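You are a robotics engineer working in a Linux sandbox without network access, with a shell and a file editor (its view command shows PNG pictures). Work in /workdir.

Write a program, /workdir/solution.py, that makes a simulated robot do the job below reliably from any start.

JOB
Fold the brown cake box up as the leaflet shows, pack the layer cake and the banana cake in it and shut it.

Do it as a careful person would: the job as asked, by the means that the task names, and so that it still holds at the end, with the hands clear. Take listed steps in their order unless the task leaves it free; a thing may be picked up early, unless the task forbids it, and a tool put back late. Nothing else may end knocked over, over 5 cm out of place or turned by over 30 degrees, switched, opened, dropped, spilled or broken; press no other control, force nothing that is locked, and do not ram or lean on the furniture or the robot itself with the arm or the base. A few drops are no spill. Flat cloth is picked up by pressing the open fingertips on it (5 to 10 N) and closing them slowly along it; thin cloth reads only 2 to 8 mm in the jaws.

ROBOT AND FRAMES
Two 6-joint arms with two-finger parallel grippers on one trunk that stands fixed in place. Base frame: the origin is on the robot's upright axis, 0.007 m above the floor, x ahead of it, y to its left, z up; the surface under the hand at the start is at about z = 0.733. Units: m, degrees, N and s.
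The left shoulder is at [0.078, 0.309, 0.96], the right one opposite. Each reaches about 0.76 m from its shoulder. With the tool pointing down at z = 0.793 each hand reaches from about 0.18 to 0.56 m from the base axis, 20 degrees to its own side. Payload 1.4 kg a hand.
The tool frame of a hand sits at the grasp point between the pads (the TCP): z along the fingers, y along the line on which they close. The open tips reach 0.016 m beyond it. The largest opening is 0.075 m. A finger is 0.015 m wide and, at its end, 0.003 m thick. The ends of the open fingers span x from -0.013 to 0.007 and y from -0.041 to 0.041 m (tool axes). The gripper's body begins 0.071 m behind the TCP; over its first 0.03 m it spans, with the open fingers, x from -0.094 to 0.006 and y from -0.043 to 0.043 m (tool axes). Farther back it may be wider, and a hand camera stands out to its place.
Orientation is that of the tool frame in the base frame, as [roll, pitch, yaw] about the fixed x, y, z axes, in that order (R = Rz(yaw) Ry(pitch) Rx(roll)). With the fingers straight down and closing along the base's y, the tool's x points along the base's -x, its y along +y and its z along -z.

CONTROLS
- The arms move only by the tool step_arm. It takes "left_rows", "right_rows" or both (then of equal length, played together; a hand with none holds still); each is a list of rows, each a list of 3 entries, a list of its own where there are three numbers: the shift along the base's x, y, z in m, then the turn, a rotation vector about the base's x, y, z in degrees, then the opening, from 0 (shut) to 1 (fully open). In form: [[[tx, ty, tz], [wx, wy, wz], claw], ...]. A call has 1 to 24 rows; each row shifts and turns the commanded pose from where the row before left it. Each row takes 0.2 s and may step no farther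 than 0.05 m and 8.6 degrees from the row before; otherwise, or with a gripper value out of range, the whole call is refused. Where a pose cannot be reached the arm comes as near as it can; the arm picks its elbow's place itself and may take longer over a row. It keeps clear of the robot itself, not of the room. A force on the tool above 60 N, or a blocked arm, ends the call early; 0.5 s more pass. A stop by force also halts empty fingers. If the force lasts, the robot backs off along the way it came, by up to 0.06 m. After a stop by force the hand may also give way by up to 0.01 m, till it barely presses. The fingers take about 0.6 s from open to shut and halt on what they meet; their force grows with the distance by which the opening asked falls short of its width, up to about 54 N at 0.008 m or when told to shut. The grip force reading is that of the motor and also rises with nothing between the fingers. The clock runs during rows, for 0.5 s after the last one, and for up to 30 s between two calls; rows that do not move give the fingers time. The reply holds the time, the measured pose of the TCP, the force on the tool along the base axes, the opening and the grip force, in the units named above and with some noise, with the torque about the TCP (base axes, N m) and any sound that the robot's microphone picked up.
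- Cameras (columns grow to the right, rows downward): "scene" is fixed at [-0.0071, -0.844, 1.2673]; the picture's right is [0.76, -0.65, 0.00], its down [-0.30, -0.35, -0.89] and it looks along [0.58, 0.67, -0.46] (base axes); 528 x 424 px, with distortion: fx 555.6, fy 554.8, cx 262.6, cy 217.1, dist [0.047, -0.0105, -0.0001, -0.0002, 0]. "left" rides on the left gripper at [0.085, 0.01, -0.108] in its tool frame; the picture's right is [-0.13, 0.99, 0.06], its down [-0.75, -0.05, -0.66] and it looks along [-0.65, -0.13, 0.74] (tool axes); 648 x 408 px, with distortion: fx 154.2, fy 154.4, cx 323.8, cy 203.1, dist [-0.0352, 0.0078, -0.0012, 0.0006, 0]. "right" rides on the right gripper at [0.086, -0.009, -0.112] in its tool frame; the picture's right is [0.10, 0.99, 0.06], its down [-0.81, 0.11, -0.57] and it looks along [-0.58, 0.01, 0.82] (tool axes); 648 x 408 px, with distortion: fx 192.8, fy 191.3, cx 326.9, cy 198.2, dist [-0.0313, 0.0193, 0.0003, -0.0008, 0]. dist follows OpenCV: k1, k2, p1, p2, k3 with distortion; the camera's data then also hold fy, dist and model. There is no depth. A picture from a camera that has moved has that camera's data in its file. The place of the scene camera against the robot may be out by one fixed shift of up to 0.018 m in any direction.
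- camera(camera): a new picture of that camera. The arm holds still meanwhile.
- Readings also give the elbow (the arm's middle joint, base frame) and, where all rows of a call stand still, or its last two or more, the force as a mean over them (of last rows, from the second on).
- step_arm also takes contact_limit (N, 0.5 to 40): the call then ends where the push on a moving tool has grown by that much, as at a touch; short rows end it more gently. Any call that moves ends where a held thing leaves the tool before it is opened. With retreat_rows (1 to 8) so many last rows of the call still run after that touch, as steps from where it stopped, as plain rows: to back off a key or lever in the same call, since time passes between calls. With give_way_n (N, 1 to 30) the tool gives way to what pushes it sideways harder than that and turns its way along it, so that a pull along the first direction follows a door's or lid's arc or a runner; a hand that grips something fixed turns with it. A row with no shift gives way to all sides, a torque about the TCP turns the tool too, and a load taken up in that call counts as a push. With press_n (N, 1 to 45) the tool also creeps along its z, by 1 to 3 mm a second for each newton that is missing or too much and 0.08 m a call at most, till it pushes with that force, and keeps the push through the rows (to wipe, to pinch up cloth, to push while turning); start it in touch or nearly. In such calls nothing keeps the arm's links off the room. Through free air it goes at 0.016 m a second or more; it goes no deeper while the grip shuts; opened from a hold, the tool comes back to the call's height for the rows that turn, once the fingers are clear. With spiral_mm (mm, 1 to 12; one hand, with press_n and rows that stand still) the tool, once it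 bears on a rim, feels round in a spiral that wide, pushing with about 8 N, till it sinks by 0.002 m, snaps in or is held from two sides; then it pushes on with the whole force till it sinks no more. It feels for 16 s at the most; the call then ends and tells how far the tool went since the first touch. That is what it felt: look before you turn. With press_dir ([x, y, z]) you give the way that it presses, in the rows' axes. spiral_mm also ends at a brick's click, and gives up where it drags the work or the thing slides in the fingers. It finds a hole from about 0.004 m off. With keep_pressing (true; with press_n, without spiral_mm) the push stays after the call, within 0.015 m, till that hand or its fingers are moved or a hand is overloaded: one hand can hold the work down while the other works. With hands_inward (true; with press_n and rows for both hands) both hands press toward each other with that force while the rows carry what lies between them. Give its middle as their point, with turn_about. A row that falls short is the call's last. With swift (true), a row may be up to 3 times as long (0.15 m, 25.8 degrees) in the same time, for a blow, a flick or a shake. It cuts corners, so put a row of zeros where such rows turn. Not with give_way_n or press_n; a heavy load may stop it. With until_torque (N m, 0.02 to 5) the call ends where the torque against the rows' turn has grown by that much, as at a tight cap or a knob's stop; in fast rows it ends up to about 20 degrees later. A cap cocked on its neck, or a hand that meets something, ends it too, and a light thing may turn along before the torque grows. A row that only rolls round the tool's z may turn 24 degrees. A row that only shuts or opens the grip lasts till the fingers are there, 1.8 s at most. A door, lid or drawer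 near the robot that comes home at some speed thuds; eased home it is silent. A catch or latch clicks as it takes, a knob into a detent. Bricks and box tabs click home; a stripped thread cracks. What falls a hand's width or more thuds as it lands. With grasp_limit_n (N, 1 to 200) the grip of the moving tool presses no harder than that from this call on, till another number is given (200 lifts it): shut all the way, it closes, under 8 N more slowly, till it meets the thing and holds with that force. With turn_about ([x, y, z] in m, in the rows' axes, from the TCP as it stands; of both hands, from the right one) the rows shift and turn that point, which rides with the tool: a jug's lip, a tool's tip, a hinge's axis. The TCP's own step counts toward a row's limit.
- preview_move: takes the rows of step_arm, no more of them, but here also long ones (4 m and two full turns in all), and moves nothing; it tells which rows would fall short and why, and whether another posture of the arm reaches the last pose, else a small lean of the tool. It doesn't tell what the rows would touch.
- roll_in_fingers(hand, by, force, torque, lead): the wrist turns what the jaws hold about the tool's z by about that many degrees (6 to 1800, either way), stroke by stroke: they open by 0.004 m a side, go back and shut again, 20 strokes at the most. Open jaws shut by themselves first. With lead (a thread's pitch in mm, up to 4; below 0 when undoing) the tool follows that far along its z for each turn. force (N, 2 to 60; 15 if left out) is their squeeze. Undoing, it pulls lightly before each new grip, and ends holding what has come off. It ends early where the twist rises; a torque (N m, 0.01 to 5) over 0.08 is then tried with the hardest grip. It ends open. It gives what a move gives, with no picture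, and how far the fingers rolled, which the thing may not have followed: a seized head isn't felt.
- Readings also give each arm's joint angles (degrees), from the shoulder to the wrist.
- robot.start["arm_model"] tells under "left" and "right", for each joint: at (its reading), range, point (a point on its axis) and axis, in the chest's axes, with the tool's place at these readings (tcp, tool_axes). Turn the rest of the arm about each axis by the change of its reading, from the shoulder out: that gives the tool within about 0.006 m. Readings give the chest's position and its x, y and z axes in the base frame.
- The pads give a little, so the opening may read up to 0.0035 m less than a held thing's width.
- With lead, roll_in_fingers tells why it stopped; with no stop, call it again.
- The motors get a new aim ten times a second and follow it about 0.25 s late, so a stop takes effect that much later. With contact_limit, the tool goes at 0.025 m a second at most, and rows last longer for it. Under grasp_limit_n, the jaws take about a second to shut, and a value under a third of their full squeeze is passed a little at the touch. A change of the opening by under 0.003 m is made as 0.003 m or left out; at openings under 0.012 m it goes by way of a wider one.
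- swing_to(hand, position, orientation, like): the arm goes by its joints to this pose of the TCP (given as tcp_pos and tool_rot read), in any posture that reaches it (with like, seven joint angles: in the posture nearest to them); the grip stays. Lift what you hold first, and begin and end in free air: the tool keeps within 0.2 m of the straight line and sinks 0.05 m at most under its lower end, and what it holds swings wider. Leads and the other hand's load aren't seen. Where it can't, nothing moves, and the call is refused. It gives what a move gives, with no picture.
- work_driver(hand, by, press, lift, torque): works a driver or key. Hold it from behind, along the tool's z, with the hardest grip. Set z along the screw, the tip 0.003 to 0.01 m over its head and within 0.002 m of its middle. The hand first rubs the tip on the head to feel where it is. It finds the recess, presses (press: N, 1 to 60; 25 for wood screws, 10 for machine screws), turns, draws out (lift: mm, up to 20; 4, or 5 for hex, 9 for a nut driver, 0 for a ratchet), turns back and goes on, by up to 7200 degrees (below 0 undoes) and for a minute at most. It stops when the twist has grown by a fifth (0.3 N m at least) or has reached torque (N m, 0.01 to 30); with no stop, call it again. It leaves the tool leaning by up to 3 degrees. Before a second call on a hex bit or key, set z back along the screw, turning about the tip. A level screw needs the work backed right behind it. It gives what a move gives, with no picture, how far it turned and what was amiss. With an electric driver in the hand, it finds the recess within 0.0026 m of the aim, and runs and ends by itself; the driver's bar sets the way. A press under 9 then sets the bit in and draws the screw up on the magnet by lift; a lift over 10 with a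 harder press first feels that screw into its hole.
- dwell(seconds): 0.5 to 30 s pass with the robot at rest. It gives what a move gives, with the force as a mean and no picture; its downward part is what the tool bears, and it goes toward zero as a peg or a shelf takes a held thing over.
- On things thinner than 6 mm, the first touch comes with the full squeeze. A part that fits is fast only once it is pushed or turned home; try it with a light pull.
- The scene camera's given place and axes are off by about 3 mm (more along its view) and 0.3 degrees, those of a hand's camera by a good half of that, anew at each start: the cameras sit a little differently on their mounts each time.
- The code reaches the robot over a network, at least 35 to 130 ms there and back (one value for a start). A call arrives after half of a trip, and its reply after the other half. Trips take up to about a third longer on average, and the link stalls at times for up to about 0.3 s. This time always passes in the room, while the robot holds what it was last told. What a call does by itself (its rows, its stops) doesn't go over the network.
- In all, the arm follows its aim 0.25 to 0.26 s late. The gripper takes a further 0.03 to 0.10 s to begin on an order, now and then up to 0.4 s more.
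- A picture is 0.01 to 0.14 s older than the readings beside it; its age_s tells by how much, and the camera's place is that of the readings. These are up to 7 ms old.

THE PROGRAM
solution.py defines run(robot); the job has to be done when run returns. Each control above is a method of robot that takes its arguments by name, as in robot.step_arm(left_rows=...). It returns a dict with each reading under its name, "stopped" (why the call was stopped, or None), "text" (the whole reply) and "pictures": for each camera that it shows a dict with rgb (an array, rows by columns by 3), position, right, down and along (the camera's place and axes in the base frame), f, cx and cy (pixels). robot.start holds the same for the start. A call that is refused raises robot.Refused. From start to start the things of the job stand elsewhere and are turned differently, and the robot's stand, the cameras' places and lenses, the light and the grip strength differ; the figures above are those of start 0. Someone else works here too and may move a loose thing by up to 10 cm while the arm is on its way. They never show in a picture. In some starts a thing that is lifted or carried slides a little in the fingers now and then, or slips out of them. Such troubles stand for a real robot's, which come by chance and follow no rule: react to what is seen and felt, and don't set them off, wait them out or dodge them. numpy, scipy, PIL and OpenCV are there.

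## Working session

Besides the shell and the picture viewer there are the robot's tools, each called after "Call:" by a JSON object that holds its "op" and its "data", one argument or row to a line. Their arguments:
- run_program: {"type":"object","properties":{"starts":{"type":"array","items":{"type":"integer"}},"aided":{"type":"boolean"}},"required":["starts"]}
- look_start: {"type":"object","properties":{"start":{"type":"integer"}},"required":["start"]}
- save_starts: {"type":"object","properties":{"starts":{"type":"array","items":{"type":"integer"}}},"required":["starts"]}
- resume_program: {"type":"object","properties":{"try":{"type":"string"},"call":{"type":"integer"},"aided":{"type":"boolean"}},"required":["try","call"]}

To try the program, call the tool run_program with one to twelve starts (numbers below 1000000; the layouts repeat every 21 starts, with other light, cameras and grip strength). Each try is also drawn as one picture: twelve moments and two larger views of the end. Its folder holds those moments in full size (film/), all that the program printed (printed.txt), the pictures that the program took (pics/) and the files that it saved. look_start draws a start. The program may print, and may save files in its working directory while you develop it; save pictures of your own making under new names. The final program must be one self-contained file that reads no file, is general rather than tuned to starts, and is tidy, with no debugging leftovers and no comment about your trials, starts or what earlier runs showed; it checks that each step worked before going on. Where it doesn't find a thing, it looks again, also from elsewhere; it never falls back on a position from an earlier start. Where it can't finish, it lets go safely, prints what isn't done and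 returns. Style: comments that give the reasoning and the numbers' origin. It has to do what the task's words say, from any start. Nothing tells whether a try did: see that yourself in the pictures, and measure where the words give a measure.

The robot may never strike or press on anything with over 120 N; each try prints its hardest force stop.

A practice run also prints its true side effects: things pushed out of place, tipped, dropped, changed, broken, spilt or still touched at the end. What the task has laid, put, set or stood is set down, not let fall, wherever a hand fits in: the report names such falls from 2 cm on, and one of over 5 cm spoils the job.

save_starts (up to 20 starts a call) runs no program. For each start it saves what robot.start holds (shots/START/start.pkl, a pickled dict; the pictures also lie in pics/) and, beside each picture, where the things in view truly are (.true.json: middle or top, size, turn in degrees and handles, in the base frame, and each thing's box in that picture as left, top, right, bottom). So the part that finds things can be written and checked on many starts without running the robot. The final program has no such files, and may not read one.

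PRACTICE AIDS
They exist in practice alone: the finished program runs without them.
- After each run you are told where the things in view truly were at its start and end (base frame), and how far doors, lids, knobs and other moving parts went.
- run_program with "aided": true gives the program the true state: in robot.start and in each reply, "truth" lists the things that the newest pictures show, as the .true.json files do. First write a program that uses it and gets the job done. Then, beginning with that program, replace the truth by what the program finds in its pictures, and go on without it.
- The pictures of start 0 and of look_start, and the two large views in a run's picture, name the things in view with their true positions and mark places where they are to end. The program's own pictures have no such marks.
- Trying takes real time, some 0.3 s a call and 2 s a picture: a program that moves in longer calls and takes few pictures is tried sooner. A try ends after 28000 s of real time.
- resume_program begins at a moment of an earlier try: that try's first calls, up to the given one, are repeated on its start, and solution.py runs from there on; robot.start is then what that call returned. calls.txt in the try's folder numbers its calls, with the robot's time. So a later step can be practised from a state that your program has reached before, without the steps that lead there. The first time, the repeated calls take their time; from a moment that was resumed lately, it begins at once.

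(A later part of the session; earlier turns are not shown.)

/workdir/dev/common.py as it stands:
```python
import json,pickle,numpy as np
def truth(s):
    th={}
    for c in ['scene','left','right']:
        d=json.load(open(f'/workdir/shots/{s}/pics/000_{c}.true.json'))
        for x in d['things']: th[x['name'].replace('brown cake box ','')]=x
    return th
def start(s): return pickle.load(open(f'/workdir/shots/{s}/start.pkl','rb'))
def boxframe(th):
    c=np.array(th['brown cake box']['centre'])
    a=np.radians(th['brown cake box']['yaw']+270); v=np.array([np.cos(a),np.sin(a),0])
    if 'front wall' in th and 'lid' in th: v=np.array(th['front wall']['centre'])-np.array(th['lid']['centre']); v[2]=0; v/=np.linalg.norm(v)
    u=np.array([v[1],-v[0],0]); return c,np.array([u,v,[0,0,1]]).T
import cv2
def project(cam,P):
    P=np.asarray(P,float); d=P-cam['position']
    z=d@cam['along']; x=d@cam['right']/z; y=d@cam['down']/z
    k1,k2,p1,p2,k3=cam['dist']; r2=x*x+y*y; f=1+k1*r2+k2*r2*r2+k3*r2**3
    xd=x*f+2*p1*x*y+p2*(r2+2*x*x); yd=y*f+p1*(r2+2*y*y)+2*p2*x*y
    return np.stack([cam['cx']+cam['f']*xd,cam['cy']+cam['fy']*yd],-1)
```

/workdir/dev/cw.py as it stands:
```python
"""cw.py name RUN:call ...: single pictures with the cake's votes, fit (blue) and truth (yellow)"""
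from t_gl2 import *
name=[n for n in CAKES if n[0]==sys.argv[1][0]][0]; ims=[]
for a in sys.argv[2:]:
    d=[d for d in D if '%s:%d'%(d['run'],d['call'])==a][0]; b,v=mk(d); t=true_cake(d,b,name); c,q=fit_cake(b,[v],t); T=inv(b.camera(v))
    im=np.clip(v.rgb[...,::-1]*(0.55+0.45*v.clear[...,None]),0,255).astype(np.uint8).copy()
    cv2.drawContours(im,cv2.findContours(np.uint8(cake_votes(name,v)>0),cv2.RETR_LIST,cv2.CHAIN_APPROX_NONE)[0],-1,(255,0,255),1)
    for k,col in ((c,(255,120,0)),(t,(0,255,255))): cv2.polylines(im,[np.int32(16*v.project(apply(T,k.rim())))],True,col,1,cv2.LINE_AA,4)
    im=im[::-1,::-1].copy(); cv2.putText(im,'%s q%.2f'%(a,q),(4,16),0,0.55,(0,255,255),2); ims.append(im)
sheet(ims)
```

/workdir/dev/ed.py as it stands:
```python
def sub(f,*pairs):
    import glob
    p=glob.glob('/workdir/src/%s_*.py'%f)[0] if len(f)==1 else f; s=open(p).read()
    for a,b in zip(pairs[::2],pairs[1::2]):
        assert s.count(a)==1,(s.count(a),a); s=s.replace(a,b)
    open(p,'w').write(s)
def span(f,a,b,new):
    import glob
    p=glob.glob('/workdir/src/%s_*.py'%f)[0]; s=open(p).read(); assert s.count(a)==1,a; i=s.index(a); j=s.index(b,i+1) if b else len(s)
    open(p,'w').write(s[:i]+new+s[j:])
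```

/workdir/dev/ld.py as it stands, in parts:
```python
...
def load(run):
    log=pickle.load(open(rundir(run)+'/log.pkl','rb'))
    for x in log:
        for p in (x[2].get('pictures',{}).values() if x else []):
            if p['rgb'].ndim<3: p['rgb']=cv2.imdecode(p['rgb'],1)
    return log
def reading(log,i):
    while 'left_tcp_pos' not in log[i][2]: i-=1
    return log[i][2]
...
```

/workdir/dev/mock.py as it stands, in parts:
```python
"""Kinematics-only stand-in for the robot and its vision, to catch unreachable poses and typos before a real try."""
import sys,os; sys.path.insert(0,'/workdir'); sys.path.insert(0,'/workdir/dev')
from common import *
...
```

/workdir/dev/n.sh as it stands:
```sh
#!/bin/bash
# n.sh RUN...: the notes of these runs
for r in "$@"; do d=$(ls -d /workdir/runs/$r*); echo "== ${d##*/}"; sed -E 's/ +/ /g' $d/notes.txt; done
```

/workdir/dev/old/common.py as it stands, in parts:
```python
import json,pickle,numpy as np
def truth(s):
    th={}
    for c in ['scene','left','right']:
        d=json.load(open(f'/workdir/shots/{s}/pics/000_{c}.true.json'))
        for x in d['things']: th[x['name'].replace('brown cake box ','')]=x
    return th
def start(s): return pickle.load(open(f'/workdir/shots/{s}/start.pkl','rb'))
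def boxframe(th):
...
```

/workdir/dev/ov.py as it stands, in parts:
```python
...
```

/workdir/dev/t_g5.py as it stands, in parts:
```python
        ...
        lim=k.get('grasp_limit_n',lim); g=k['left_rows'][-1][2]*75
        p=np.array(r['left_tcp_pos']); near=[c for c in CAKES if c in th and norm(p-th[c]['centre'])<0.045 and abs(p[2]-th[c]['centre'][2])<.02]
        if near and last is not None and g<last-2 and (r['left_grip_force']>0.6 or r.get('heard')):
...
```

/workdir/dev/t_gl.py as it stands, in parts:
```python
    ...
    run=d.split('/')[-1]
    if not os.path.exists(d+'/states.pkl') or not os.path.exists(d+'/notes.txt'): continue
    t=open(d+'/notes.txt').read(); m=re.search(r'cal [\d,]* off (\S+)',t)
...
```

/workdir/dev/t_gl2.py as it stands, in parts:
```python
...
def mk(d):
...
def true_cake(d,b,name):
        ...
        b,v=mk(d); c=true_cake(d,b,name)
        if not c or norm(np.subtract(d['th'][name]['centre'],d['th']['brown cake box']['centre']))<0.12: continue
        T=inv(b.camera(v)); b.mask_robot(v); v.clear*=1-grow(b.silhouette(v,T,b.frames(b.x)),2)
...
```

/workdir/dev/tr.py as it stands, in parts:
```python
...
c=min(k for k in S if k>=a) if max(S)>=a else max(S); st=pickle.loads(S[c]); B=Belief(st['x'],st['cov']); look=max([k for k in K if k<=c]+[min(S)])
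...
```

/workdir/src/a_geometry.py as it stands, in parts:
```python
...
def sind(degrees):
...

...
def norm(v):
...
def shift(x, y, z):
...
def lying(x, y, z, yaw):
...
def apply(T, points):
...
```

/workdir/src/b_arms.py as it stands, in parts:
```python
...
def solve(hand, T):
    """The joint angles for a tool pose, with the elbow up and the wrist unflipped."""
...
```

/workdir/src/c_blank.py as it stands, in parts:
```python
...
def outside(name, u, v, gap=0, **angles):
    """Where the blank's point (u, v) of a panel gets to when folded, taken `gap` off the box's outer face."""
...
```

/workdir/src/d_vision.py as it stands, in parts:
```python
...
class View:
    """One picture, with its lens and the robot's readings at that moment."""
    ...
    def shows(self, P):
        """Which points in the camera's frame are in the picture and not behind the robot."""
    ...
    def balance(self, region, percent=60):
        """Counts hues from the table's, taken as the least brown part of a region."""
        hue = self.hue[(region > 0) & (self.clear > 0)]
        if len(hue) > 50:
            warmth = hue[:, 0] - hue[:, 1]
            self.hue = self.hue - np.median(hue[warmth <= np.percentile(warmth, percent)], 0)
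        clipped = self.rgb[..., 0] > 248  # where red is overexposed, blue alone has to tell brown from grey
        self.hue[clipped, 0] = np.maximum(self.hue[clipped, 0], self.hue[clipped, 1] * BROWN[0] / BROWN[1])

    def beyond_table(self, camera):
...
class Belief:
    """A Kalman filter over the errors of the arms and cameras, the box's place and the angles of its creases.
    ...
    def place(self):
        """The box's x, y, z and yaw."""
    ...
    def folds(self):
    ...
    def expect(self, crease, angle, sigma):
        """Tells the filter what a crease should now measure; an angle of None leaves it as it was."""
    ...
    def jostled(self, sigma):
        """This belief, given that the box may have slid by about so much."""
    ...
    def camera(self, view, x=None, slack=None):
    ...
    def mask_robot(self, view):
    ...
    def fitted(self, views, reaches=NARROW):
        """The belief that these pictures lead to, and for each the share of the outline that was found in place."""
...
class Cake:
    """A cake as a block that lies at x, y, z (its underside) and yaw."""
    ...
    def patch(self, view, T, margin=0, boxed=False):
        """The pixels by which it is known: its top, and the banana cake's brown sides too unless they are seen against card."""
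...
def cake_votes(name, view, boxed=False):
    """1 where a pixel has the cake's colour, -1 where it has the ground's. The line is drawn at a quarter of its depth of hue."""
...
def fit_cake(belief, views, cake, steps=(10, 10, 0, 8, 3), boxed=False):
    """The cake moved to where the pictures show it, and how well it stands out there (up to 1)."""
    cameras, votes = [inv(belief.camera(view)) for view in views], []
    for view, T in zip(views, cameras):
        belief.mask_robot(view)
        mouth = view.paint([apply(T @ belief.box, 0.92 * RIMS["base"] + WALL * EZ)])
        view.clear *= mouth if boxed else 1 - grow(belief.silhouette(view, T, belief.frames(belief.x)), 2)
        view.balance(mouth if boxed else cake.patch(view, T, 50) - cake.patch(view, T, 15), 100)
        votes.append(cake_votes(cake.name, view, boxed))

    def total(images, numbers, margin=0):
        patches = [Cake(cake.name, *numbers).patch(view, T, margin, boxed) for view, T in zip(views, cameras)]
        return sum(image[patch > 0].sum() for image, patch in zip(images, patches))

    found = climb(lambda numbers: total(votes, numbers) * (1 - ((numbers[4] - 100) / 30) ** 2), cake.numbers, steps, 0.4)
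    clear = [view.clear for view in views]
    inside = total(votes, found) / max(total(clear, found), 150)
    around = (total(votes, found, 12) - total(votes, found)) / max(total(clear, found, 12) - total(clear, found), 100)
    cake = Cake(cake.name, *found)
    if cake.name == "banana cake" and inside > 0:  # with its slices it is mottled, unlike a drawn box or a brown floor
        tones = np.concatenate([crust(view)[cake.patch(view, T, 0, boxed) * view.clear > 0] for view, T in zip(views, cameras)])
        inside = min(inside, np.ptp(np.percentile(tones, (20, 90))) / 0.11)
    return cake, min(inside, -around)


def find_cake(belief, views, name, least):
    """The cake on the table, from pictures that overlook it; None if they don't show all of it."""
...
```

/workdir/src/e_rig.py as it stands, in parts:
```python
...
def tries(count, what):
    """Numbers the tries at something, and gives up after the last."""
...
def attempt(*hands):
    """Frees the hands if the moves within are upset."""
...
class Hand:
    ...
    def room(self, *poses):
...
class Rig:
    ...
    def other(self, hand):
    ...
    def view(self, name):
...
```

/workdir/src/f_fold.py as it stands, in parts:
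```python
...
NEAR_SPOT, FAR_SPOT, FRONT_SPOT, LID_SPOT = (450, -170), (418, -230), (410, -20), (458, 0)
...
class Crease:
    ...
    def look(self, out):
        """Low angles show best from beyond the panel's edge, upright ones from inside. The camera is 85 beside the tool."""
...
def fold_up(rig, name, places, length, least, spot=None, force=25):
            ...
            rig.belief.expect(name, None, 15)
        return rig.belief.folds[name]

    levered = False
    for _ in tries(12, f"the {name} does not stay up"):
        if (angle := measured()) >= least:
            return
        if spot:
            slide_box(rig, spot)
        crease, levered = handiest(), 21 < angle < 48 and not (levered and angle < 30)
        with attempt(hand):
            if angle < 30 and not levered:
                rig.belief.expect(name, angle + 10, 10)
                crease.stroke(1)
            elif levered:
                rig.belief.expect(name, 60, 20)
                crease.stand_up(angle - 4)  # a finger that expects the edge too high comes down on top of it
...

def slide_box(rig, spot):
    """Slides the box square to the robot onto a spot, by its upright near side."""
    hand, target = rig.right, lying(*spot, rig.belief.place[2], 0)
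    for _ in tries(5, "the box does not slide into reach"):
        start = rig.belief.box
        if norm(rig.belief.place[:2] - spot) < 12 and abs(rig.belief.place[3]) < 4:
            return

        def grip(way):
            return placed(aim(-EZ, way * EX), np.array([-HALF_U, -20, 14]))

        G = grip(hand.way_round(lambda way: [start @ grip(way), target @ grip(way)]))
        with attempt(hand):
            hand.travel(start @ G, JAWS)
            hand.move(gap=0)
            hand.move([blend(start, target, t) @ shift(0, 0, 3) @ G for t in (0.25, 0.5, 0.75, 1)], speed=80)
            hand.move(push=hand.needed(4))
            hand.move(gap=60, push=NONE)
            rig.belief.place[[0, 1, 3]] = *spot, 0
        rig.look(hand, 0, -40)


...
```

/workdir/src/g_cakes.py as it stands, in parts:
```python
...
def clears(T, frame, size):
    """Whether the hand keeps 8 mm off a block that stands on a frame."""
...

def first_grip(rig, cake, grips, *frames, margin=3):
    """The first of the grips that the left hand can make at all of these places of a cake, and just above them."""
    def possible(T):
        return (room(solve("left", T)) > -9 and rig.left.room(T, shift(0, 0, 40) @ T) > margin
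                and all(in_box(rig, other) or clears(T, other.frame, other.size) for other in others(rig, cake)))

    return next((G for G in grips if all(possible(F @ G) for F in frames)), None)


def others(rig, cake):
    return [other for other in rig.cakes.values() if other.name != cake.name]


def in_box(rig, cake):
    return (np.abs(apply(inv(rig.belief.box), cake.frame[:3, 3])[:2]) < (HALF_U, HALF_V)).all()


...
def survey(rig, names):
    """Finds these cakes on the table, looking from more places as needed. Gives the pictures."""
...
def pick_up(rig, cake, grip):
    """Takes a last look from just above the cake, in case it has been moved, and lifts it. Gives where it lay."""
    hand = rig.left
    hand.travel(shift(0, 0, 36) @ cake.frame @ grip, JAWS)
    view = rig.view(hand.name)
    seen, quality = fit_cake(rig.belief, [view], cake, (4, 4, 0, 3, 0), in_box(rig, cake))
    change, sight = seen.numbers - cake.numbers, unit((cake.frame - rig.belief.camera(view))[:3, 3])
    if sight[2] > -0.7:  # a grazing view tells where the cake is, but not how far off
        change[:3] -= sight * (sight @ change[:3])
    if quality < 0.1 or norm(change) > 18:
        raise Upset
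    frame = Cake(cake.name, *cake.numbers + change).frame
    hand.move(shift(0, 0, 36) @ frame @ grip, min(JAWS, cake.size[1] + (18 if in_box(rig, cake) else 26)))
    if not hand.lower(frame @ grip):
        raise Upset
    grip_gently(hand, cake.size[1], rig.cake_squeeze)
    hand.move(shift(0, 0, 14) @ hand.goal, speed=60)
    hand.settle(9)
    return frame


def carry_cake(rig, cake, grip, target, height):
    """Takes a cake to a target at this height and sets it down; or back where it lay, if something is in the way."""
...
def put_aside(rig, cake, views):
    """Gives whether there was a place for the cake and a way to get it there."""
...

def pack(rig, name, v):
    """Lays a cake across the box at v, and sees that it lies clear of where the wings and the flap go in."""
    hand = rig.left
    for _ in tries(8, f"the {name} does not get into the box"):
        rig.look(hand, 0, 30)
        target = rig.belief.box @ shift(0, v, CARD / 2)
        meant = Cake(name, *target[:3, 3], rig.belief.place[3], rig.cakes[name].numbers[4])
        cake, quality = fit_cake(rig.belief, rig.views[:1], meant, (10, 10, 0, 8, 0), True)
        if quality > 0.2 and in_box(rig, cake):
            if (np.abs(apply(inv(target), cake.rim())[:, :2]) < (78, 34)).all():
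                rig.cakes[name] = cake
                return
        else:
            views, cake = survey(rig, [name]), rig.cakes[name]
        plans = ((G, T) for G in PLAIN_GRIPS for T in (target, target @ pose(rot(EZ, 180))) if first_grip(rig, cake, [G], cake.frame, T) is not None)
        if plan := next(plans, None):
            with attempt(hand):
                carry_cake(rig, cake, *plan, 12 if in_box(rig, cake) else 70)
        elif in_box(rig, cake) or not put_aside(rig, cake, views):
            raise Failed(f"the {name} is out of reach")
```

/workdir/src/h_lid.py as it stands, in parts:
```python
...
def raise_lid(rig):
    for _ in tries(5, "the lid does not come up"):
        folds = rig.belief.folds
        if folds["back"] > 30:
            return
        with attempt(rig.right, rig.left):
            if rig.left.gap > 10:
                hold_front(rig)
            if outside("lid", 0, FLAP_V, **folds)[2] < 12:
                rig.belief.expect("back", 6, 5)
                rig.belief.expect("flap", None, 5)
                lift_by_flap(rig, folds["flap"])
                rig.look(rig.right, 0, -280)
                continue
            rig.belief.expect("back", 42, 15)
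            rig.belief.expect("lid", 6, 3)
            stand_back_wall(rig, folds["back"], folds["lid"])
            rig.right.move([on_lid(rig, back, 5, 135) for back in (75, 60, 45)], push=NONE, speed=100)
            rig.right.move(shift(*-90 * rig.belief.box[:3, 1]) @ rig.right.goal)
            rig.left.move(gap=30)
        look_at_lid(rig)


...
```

View /tmp/a.png

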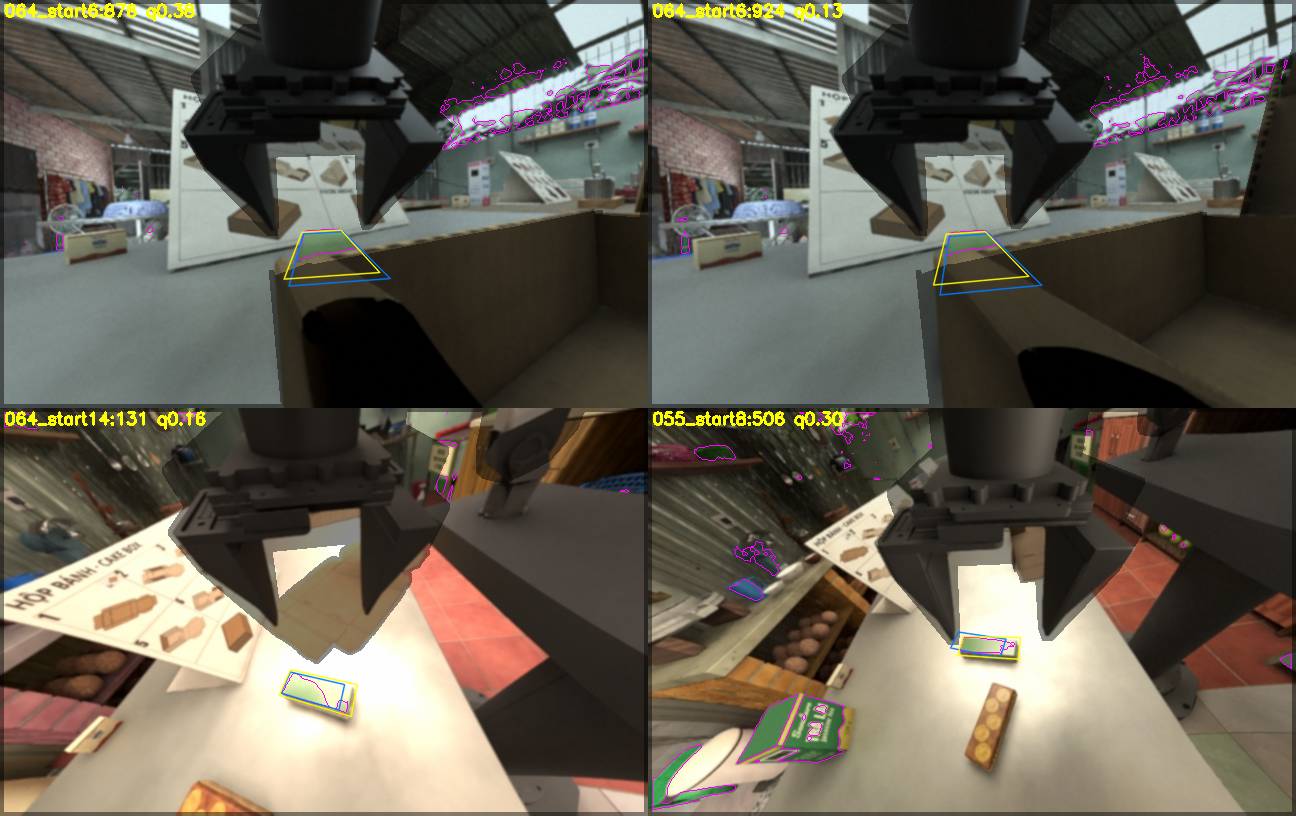

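```bash
cd /workdir/dev; python3 - <<'E'
import sys; sys.path.insert(0,'/workdir/dev')
from ed import *
sub('d', """        votes.append(cake_votes(cake.name, view, boxed))
""", """        view.clear *= view.rgb[..., 1] < 240  # full glare is white on cake and table alike
        votes.append(cake_votes(cake.name, view, boxed))
""")
sub('f', '''def slide_box(rig, spot):
    """Slides the box square to the robot onto a spot, by its upright near side."""
    hand, target = rig.right, lying(*spot, rig.belief.place[2], 0)
''','''def slide_box(hand, spot):
    """Slides the box square to the robot onto a spot, by its upright near side."""
    rig, v = hand.rig, 55 if hand.name == "left" else -20
    target = lying(*spot, rig.belief.place[2], 0)
''', "np.array([-HALF_U, -20, 14]))","np.array([-HALF_U, v, 14]))",
"""            rig.belief.place[[0, 1, 3]] = *spot, 0
        rig.look(hand, 0, -40)""","""            rig.belief.place[[0, 1, 3]] = *spot, 0
        rig.look(hand, 0, v - 20)""")
import re,glob
p='/workdir/src/f_fold.py'; s=open(p).read(); open(p,'w').write(s.replace('slide_box(rig, ','slide_box(rig.right, '))
span('g','def first_grip','def others','''def first_grip(rig, cake, grips, *frames, margin=3):
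    """The first of the grips that the left hand can make at all of these places of a cake, and just above them."""
    box = rig.belief.box, (2 * HALF_U, 2 * HALF_V, WALL * sind(rig.belief.folds["far side"]))

    def possible(F, T):
        blocks = [] if in_box(rig, F) else [box] + [(other.frame, other.size) for other in others(rig, cake)]
        return room(solve("left", T)) > -9 and rig.left.room(T, shift(0, 0, 40) @ T) > margin and all(clears(T, *block) for block in blocks)

    return next((G for G in grips if all(possible(F, F @ G) for F in frames)), None)


''')
sub('g',"""def in_box(rig, cake):
    return (np.abs(apply(inv(rig.belief.box), cake.frame[:3, 3])[:2])""","""def in_box(rig, frame):
    return (np.abs(apply(inv(rig.belief.box), frame[:3, 3])[:2])""",
"(4, 4, 0, 3, 0), in_box(rig, cake))","(4, 4, 0, 3, 0), in_box(rig, cake.frame))","(18 if in_box(rig, cake) else 26)","(18 if in_box(rig, frame) else 26)")
span('g','def pack(',None,'''def pack(rig, name, v):
    """Lays a cake across the box at v, and sees that it lies clear of where the wings and the flap go in."""
    hand = rig.left

    def meant(turn=0):
        return Cake(name, *apply(rig.belief.box, (0, v, CARD / 2)), rig.belief.place[3] + turn, rig.cakes[name].numbers[4])

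    for _ in tries(9, f"the {name} does not get into the box"):
        rig.look(hand, 0, 30)
        cake, quality = fit_cake(rig.belief, rig.views[:1], meant(), (10, 10, 0, 8, 0), True)
        if quality < 0.2 or not in_box(rig, cake.frame):
            slide_box(hand, LID_SPOT)
            views, cake = survey(rig, [name]), rig.cakes[name]
        elif (np.abs(apply(inv(meant().frame), cake.rim())[:, :2]) < (78, 34)).all():
            rig.cakes[name] = cake
            return
        targets = meant().frame, meant(180).frame
        if plan := next(((G, T) for G in PLAIN_GRIPS for T in targets if first_grip(rig, cake, [G], cake.frame, T) is not None), None):
            with attempt(hand):
                carry_cake(rig, cake, *plan, 12 if in_box(rig, cake.frame) else 70)
        elif not in_box(rig, cake.frame) and not put_aside(rig, cake, views):
            slide_box(hand, np.subtract(LID_SPOT, (0, 120)))  # someone has pushed the cake behind the box
            put_aside(rig, cake, views)
''')
E
cat > t_gl3.py <<'E'
from t_gl2 import *
from multiprocessing import Pool
def one(d):
    o=[]
    for name in CAKES:
        b,v=mk(d); c=true_cake(d,b,name)
        if not c or norm(np.subtract(d['th'][name]['centre'],d['th']['brown cake box']['centre']))<0.12: continue
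        T=inv(b.camera(v)); b.mask_robot(v)
        if v.shows(apply(T,c.rim())).mean()<0.9 or c.patch(v,T).sum()<500: continue
        k,q=fit_cake(b,[v],Cake(name,*c.numbers+(4,-4,0,3,0))); e=apply(inv(c.frame),k.frame[:3,3])
        o.append((name,d['run'],d['call'],[q*100,abs(e[0]),abs(e[1]),abs(k.numbers[3]-c.numbers[3]),k.size[0]-1000*max(d['th'][name]['size'])]))
    return o
R=sum(Pool(2).map(one,D),[])
for name in CAKES:
    X=np.array([r[3] for r in R if r[0]==name]); print(name,len(X))
    print('q',np.percentile(X[:,0],(2,10,50)),'along',np.percentile(X[:,1],(50,90,98)),'across',np.percentile(X[:,2],(50,90,98)),'yaw',np.percentile(X[:,3],(50,90,98)),'len',np.percentile(X[:,4],(2,10,50,90,98)))
    print([(r[1],r[2],round(r[3][0])) for r in R if r[0]==name and r[3][0]<55])
E
./py t_gl3.py; ./n.sh 064_start15 | tail -3 | cut -c1-300; cat tr.py | cut -c1-250; ./py tr.py 064_start15 right 650 660 back lid flap; ./py ov.py 064_start15:660s 064_start15:693s
```

```text
layer cake 304
q [39.7 78.5 90.2] along [ 2.7  8.6 16.4] across [ 1.8  4.7 11.8] yaw [1. 2. 4.] len [-8.9 -6.1 -2.7  4.1 11.7]
[('043_start0', 66, 9), ('043_start0', 77, 42), ('043_start0', 97, 48), ('051_start3', 52, 40), ('064_start6', 876, 40), ('064_start6', 892, 37), ('064_start6', 909, 34), ('064_start6', 924, 16), ('064_start6', 939, 1), ('064_start6', 951, 15)]
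banana cake 297
q [67.3 83.7 91.9] along [ 2.2  6.  10.3] across [2.4 5.4 8.2] yaw [1. 2. 3.] len [-8.7 -6.7 -3.1  2.3  5.1]
[('062_start13', 104, 30), ('064_start14', 106, -87), ('064_start14', 123, -61)]
[646] #5 done
[707] hold_front: (LI=18 FL=102) lift_by_flap: LI=5 FL=62 <660 68,65 1,8,-1 FL~66> {664 right hand out of reach, : row 14 (row 14: the arm would meet the other arm; short by 0.003 m and 1.0 degrees)} (LI=27 FL=94) lift_by_flap: LI=10 FL=62 <671 70,64 1,11,0 BA~3 FL~72> {675 right hand out of reach, 
[718] END BA=5 cpu 38
"""tr.py RUN hand a b key...: the fingertips in the box's frame (by the calibration and the true box), with forces"""
from ld import *
run,h,a,b=sys.argv[1:5]; L=load(run); S,K=pickle.load(open(rundir(run)+'/states.pkl','rb')); a,b=int(a),int(b)
c=min(k for k in S if k>=a) if max(S)>=a else max(S); st=pickle.loads(S[c]); B=Belief(st['x'],st['cov']); look=max([k for k in K if k<=c]+[min(S)])
th={}; ref=None
for i,x in enumerate(L[:b]):
    if not x: continue
    n,k,r=x; th.update({x['name'].replace('brown cake box ',''):x for x in r.get('truth',[])})
    if i==min(look,a) and th: ref=tplace(th)
    if i<a or h+'_grip_width' not in r: continue
    d=tplace(th)-ref if th else np.zeros(4); q=read_joints(h,r); F=np.array(r[h+'_wrist_force']); T,pts,ax=chain(h,q)
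    give=np.degrees(np.cross(ax,apply(T,TIP)-pts)@-F/STIFFNESS); box=lying(*(B.place+d*[1,1,0,1]))
    T=inv(box)@B.correction(h,q,slack=-FLEX*give)@read_pose(h,r); w=r[h+'_grip_width']*1e3; rows=k.get(h+'_rows'); f=lambda v:','.join('%d'%x for x in np.round(v))
    print(i,'%d g%.0f'%(len(rows),rows[-1][2]*75) if rows else n[:2],'w%.0f %.0fN'%(w,r[h+'_grip_force']),f(apply(T,fingertip(1,w))),f(apply(T,fingertip(-1,w))),'F',f(-F@box[:3,:3]),'|',*['%.1f'%th[TK[x]]['now'] for x in sys.argv[5:] if th],'d'+f(d) 
650 6 g40 w40 0N 4,-282,105 4,-317,86 F -4,0,2 | -0.0 0.0 62.1  
651 4 g40 w40 0N 3,-282,32 4,-316,12 F -3,1,0 | -0.0 0.0 62.1  
652 1 g0 w2 57N -1,-300,20 -1,-302,19 F 1,1,-1 | -0.0 0.1 61.6  
653 15 g0 w2 57N -5,-226,147 -5,-227,149 F 6,8,0 | -0.0 18.2 102.1  
654 dw w2 57N -3,-223,147 -3,-224,149 F 1,4,0 | -0.0 18.2 102.1  
655 8 g0 w2 56N 2,-281,77 2,-283,77 F -1,1,-1 | -0.0 7.0 75.9 d0,2,0,0 
656 1 g50 w50 0N 0,-257,75 0,-307,77 F -1,0,1 | -0.0 5.1 62.2 d0,2,0,0 
657 1 g50 w50 0N -12,-256,102 -12,-307,104 F 0,1,4 | -0.0 5.1 62.2 d0,2,0,0 
658 4 g75 w75 0N -14,-244,106 -8,-318,106 F 7,0,1 | -0.0 5.1 62.2 d0,2,0,0 
660 [68. 65.] [466.8  20.2 739.5  -1. ] 89 82 98 2 0 66 88 89 90 98 90 90 90 101
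693 [72. 64.] [468.4  26.8 739.5  -1.6] 89 82 98 3 0 76 88 89 90 98 89 89 90 101
```

View /tmp/a.png

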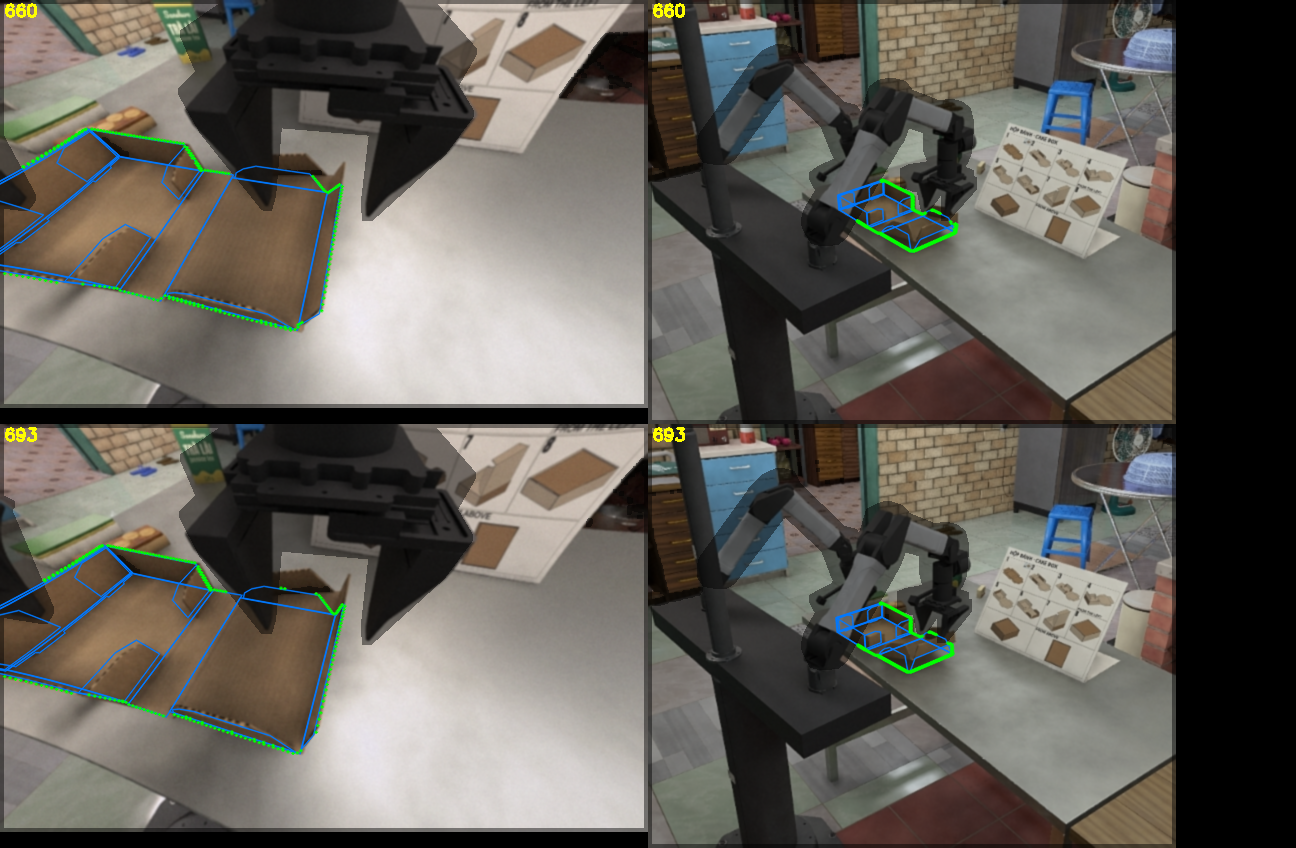

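```bash
cd /workdir/dev; cat > t_lid.py <<'E'
from ld import *
import re,os
from multiprocessing import Pool
def one(d):
    run=d.split('/')[-1]
    if not os.path.exists(d+'/notes.txt'): return
    t=re.sub(r'\s+',' ',open(d+'/notes.txt').read()); ms=re.findall(r'lift_by_flap: ([^<]*)<(\d+) ([^>]*)>([^<]{0,40})',t)
    if not ms: return
    L=load(run); K=pickle.load(open(d+'/states.pkl','rb'))[1]
    for a,c,was,after in ms[:3]:
        c=int(c); vs=[]
        for i in (c-1,c):
            n=list(L[i][2]['pictures'])[0]; vs.append(View(n,L[i][2]['pictures'][n],reading(L,i)))
        if len(K[c][0])!=len(Belief.SIGMA): return
        b=Belief(*K[c]); b.expect('back',9,4); b.expect('lid',4,3); b.expect('flap',None,2)
        f,sh=b.jostled(10).fitted(vs)
        print(run,c,a,'| was',was,'| now',np.round(sh,2)*100,(f.place-b.place)[:2],[round(f.folds[k]) for k in('back','lid','flap')],round(outside('lid',0,FLAP_V,**f.folds)[2]),after[:30])
Pool(2).map(one,sorted(glob.glob('/workdir/runs/0[4-6]*')))
E
./py t_lid.py; ./py cw.py b 064_start14:106 064_start14:123
```

```text
045_start7 596 LI=3 FL=66  | was 80,86 2,1,0 BA~11 | now [72. 84.] [ 2.8 -0.2] [8, 4, 65] 37  push_lid: BA=9 LI=18 () stand
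047_start4 695 LI=-1 FL=66  | was 82,87 -2,-2,-1 BA~8 | now [83. 89.] [ 1.5 -1.9] [9, -2, 67] 27  push_lid: BA=8 LI=16 () stand
051_start1 700 LI=-1 FL=68  | was 81,75 0,-1,0 BA~7 | now [82. 75.] [1.  0.2] [6, 1, 67] 25  push_lid: BA=8 LI=18 () stand
053_start2 748 LI=3 FL=66  | was 76,69 -1,5,0 FL~73 | now [85. 81.] [ 1.9 -0.4] [9, 2, 65] 36  (LI=19 FL=96) lift_by_flap: L
062_start0 657 LI=2 FL=66  | was 89,81 0,0,1 BA~7 | now [84. 81.] [0.8 0.5] [5, 3, 66] 26  push_lid: BA=6 LI=18 () stand
062_start10 637 LI=4 FL=66  | was 82,89 1,0,0 BA~11 | now [82. 93.] [0.9 0.6] [9, 3, 65] 38  push_lid: BA=8 LI=19 () stand
062_start11 592 LI=-1 FL=66  | was 85,83 -5,-4,-1 BA~8 FL~63 | now [83. 84.] [ 2.8 -4.2] [7, 2, 63] 27  push_lid: BA=8 LI=16 () stand
062_start13 720 LI=3 FL=66  | was 95,95 -1,-2,0 BA~10 | now [95. 94.] [ 1.9 -3.4] [7, 5, 67] 36  push_lid: BA=8 LI=18 () stand
044_start5 605 LI=-1 FL=66  | was 63,75 0,-1,-1 BA~7 | now [84. 86.] [ 1.3 -0.1] [6, 2, 65] 25  push_lid: BA=8 LI=18 () stand
051_start0 696 LI=3 FL=66  | was 85,76 -1,-2,0 BA~8 | now [88. 83.] [-0.3 -2.6] [6, 4, 67] 28  push_lid: BA=6 LI=19 () stand
055_start3 625 LI=3 FL=66  | was 90,91 0,-1,0 BA~10 | now [90. 90.] [-0.8 -1. ] [8, 3, 65] 36  push_lid: BA=8 LI=18 () stand
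055_start8 893 LI=-1 FL=66  | was 79,80 -2,1,0 BA~8 FL~63 | now [78. 79.] [-1.3  1.4] [7, 1, 63] 25  push_lid: BA=8 LI=18 () stand
055_start9 633 LI=5 FL=66  | was 90,92 -2,0,-1 BA~11 | now [89. 92.] [-0.4 -3.3] [9, 2, 69] 38  push_lid: BA=8 LI=19 () stand
064_start15 660 LI=5 FL=62  | was 68,65 1,8,-1 FL~66 | now [70. 64.] [0.9 0.3] [8, 5, 61] 39  {664 right hand out of reach,
064_start15 671 LI=10 FL=62  | was 70,64 1,11,0 BA~3 FL~72 | now [76. 67.] [-1.5 -4.6] [11, 5, 63] 51  {675 right hand out of reach,
064_start15 682 LI=12 FL=62  | was 71,64 1,9,0 BA~3 FL~73 | now [79. 67.] [ -3.1 -12. ] [9, 6, 67] 48  {686 right hand out of reach,
064_start6 824 LI=3 FL=65  | was 90,94 3,0,0 BA~10 | now [91. 94.] [1.8 0.7] [7, 3, 65] 33  push_lid: BA=7 LI=18 () stand
```

View /tmp/a.png

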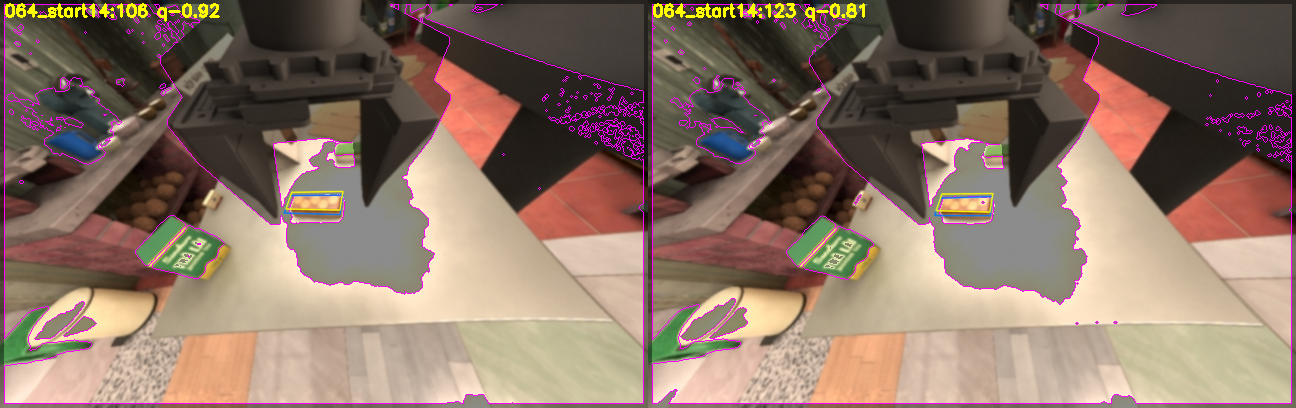

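```bash
cd /workdir/dev; python3 - <<'E'
import sys; sys.path.insert(0,'/workdir/dev')
from ed import *
sub('d', '''        hue = self.hue[(region > 0) & (self.clear > 0)]
        if len(hue) > 50:''','''        clipped = self.rgb[..., 0] > 248
        hue = self.hue[(region > 0) & (self.clear > 0) & ~clipped]
        if len(hue) > 50:''','''        clipped = self.rgb[..., 0] > 248  # where red is overexposed, blue alone has to tell brown from grey
''','''        # Where red is overexposed, blue alone has to tell brown from grey.
''')
sub('h','''                rig.belief.expect("back", 6, 5)
                rig.belief.expect("flap", None, 5)
''','''                for name, angle, sigma in (("back", 8, 4), ("lid", 3, 3), ("flap", None, 3)):
                    rig.belief.expect(name, angle, sigma)
''')
E
./py t_gl3.py; cat > t_sv.py <<'E'
from t_gl2 import *
from multiprocessing import Pool
POS=[(510, 90), (540, 330), (540, 270), (520, 180), (470, 360), (420, 0)]
groups=[]
for d in D:
    p=np.array(d['reply']['left_tcp_pos'])*1e3
    if abs(p[2]-958)>25 or d['run']<'051': continue
    if groups and groups[-1][-1]['run']==d['run'] and d['call']-groups[-1][-1]['call']<5: groups[-1].append(d)
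    else: groups.append([d])
def one(g):
    o=[]
    if len(g)<2: return ''
    for name in CAKES:
        b=mk(g[-1])[0]; t=true_cake(g[-1],b,name)
        if not t or norm(np.subtract(g[-1]['th'][name]['centre'],g[-1]['th']['brown cake box']['centre']))<0.12: continue
        for n in range(2,len(g)+1):
            c=find_cake(b,[mk(d)[1] for d in g[:n]],name,0.8-0.05*n)
            if c: break
        if not c: o.append('%s NONE/%d@%s'%(name[0],n,t.numbers[:2].round())); continue
        e=apply(inv(t.frame),c.frame[:3,3]); y=(c.numbers[3]-t.numbers[3]+90)%180-90; dl=c.size[0]-1000*max(g[-1]['th'][name]['size'])
        if n>2 or abs(e[0])>8 or abs(e[1])>5 or abs(y)>3 or abs(dl+2)>6: o.append('%s%d %.0f,%.0f,%.0f L%.0f'%(name[0],n,e[0],e[1],y,dl))
    return '%s:%d %s\n'%(g[0]['run'],g[0]['call'],'; '.join(o)) if o else '.'
print(''.join(Pool(2).map(one,groups)))
E
./py t_sv.py
```

```text
layer cake 304
q [39.4 79.  90.2] along [ 2.9  8.2 15.3] across [1.7 4.5 8.7] yaw [1. 2. 3.] len [-8.9 -6.1 -2.7  4.3 10.8]
[('043_start0', 66, 9), ('043_start0', 77, 42), ('043_start0', 97, 48), ('051_start3', 52, 39), ('064_start6', 876, 40), ('064_start6', 892, 37), ('064_start6', 909, 34), ('064_start6', 924, 16), ('064_start6', 939, 1), ('064_start6', 951, 15)]
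banana cake 297
q [73.3 83.2 91.7] along [ 2.2  5.9 10.1] across [2.4 5.3 7.5] yaw [1.  2.  3.1] len [-8.7 -6.7 -3.1  2.3  5.1]
[('062_start13', 104, 30)]
...051_start0:124 l NONE/2@[619. 145.]
.051_start0:723 b2 1,5,0 L-6
..051_start1:37 l NONE/3@[574. 236.]
051_start1:67 l3 -3,-0,-1 L-4
051_start1:107 l3 -3,-1,0 L-3; b3 -1,-1,0 L-6
051_start1:314 l3 -3,0,1 L-3; b3 1,-3,-1 L-5
051_start1:724 l3 -2,-1,0 L-4; b3 1,-3,0 L-6
051_start1:767 b3 1,-3,0 L-5
.051_start2:37 l3 -3,-2,2 L-7; b3 -0,-1,1 L-5
051_start2:67 l3 -1,-1,0 L-8; b3 -1,-2,3 L-6
051_start2:100 l3 -1,-1,0 L-4; b3 2,-4,0 L-7
051_start2:355 l3 1,-3,0 L-8; b3 3,-4,0 L-7
051_start3:37 l NONE/2@[658. 109.]
....051_start3:131 l NONE/2@[662. 142.]
051_start3:168 l NONE/2@[599. 173.]
051_start6:37 b6 -0,-2,0 L-3
055_start0:37 l2 -4,-3,4 L-4
...........055_start3:37 l NONE/2@[659. 107.]; b2 -2,-5,0 L-1
055_start3:86 l NONE/2@[597. 176.]; b2 -2,-5,1 L1
055_start3:135 l NONE/2@[597. 176.]; b2 4,-7,0 L-0
055_start3:317 b2 3,-7,0 L-1
055_start3:654 l NONE/2@[597. 176.]; b2 2,-6,2 L1
055_start3:719 b2 3,-6,2 L-1
055_start5:37 b3 3,2,0 L-2
..055_start5:284 b2 -0,5,0 L-1
055_start6:37 b5 -1,-2,0 L-1
055_start6:90 b5 -3,-2,0 L-3
055_start8:37 l NONE/2@[571. 182.]
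055_start8:97 l NONE/2@[571. 182.]
055_start8:165 l NONE/2@[567. 184.]
055_start8:224 l NONE/2@[566. 183.]
055_start8:290 l4 3,-5,-2 L1
055_start8:502 l4 3,-4,-1 L0
055_start8:925 l4 4,-4,0 L3
.055_start9:37 b3 -0,5,-0 L-7
055_start9:80 b3 0,5,0 L-6
055_start9:302 b2 -0,6,0 L-7
055_start9:661 b NONE/2@[607. 240.]
...062_start0:117 l NONE/2@[602. 137.]
....062_start10:37 l3 -7,4,1 L-8; b2 2,-6,-0 L-8
062_start10:80 l3 -6,-1,-1 L-4; b2 2,-5,2 L-9
062_start10:91 l3 -5,1,0 L-5; b2 1,-5,1 L-7
062_start10:139 l3 -6,-1,0 L-4; b2 9,3,0 L-5
062_start10:319 l3 -6,2,1 L-5; b2 9,3,1 L-5
062_start10:664 l3 -5,1,0 L-4; b2 9,3,1 L-5
062_start10:714 b2 9,3,1 L-6
062_start11:37 l3 2,-3,1 L-7; b3 -5,-6,0 L-6
062_start11:69 l3 0,-3,0 L-6; b3 -5,-5,-0 L-6
062_start11:104 l3 -0,-4,0 L-2; b3 4,-5,0 L-5
062_start11:307 l3 2,-4,1 L-7; b3 5,-5,0 L-6
062_start11:623 l3 1,-5,1 L-5; b NONE/3@[601. 263.]
062_start11:670 b3 4,-4,1 L-6
062_start12:37 b3 -2,1,0 L-2
062_start12:84 b NONE/3@[537. 209.]
062_start12:133 b NONE/2@[601. 129.]
062_start12:334 b NONE/2@[601. 129.]
..062_start13:151 b NONE/2@[520.  63.]
....062_start6:37 b5 -5,-1,-0 L-3
062_start6:91 b5 -2,-1,-1 L-4
064_start14:37 l NONE/6@[476.  -9.]; b2 3,-6,-3 L2
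064_start14:102 l NONE/5@[476.  -9.]; b3 -1,-2,1 L1
064_start14:119 l NONE/6@[476.  -9.]; b3 1,-4,1 L-0
064_start15:37 l5 1,-3,2 L-7
064_start15:87 l6 2,0,0 L-7
..064_start16:37 l5 -3,-1,0 L-7; b2 -2,-3,-5 L0
064_start17:37 b2 -3,6,-3 L1
064_start17:109 b2 -0,6,1 L-3
..064_start17:468 l2 -2,-6,1 L1; b2 8,3,-0 L7
064_start6:37 b5 -4,-1,-1 L-1
064_start6:99 b5 -4,-1,-0 L0
064_start6:373 b5 -4,-2,0 L0
064_start6:854 b NONE/2@[514. 450.]
064_start6:871 b NONE/2@[514. 450.]
064_start6:886 b NONE/2@[514. 450.]
064_start6:902 b NONE/3@[514. 450.]
064_start6:919 b NONE/2@[514. 450.]
064_start6:934 b NONE/2@[514. 450.]
064_start6:946 b NONE/2@[514. 450.]
064_start6:961 b NONE/2@[514. 450.]
```

```bash
cd /workdir/dev; python3 - <<'E'
import sys; sys.path.insert(0,'/workdir/dev')
from ed import *
sub('d', """        view.clear *= view.rgb[..., 1] < 240  # full glare is white on cake and table alike
        votes.append(cake_votes(cake.name, view, boxed))
""","""        clear.append(view.clear * (view.rgb[..., 1] < 240))  # full glare is white on cake and table alike
        votes.append(cake_votes(cake.name, view, boxed) * clear[-1])
""","    cameras, votes = [inv(belief.camera(view)) for view in views], []","    cameras, votes, clear = [inv(belief.camera(view)) for view in views], [], []",
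"    clear = [view.clear for view in views]\n","")
E
sed -i 's/if n>2 or abs(e\[0\])>8 or abs(e\[1\])>5 or abs(y)>3 or abs(dl+2)>6/if n>4 or abs(e[0])>9 or abs(e[1])>7 or abs(y)>3 or abs(dl+2)>7/; s/if not c: o.append/if not c and g[0]["call"]>600: continue\n        if not c: o.append/' t_sv.py; ./py t_sv.py; ./py cv.py 064_start14 l 119 121 123 126 129 131
```

```text
..........................051_start6:37 b6 -0,-2,0 L-3
055_start0:37 l2 -4,-3,4 L-4
.............055_start3:135 l2 1,-2,0 L5
.......055_start6:37 b5 -1,-2,0 L-1
055_start6:90 b5 -3,-2,0 L-3
...055_start8:224 l2 8,-3,-1 L6
055_start8:290 l2 3,-5,0 L6
..................062_start10:139 b2 9,3,0 L-5
062_start10:319 b2 9,3,1 L-5
.062_start10:714 b2 9,3,1 L-6
............062_start13:151 b NONE/2@[520.  63.]
....062_start6:37 b5 -5,-1,-0 L-3
062_start6:91 b5 -2,-1,-1 L-4
.064_start14:102 l2 5,-3,-1 L10
064_start14:119 l3 -3,-2,1 L7
064_start15:37 l5 1,-3,2 L-7
064_start15:87 l6 2,0,0 L-7
..064_start16:37 l5 -3,-1,0 L-7; b2 -2,-3,-5 L0
....064_start17:468 b2 8,3,-0 L7
064_start6:37 b5 -4,-1,-1 L-1
064_start6:99 b5 -4,-1,-0 L0
064_start6:373 b5 -4,-2,0 L0
........
[481.2 -11.9 741.1 -18.   99.2] 0.8802831 1.0 [0.476, -0.013, 0.758] -19.0
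1243 [-14. -12.] [218.6 229.8 170. ]
0  
269 [-27. -32.] [151.1 186.4 106.8]
0  
5 [-39. -47.] [127.  170.3  85.7]
2163 [-12.  -9.] [244.9 253.5 196.9]
```

```bash
cd /workdir/dev; ./py cv.py 064_start16 l 37 39 41 | head -1;  ./py cv.py 064_start15 l 87 89 91 94
```

```text
[ 440.    18.8  746.8 -144.5   92.5] 0.46897584 0.6666666666666666 [0.436, 0.025, 0.763] -148.0
[410.   15.  738.  -34.   99.2] 0.870121 0.7142857142857143 [0.416, 0.007, 0.751] 146.0
2049 [-35. -41.] [ 86.2 120.4  68.1]
0  
0  
0  
```

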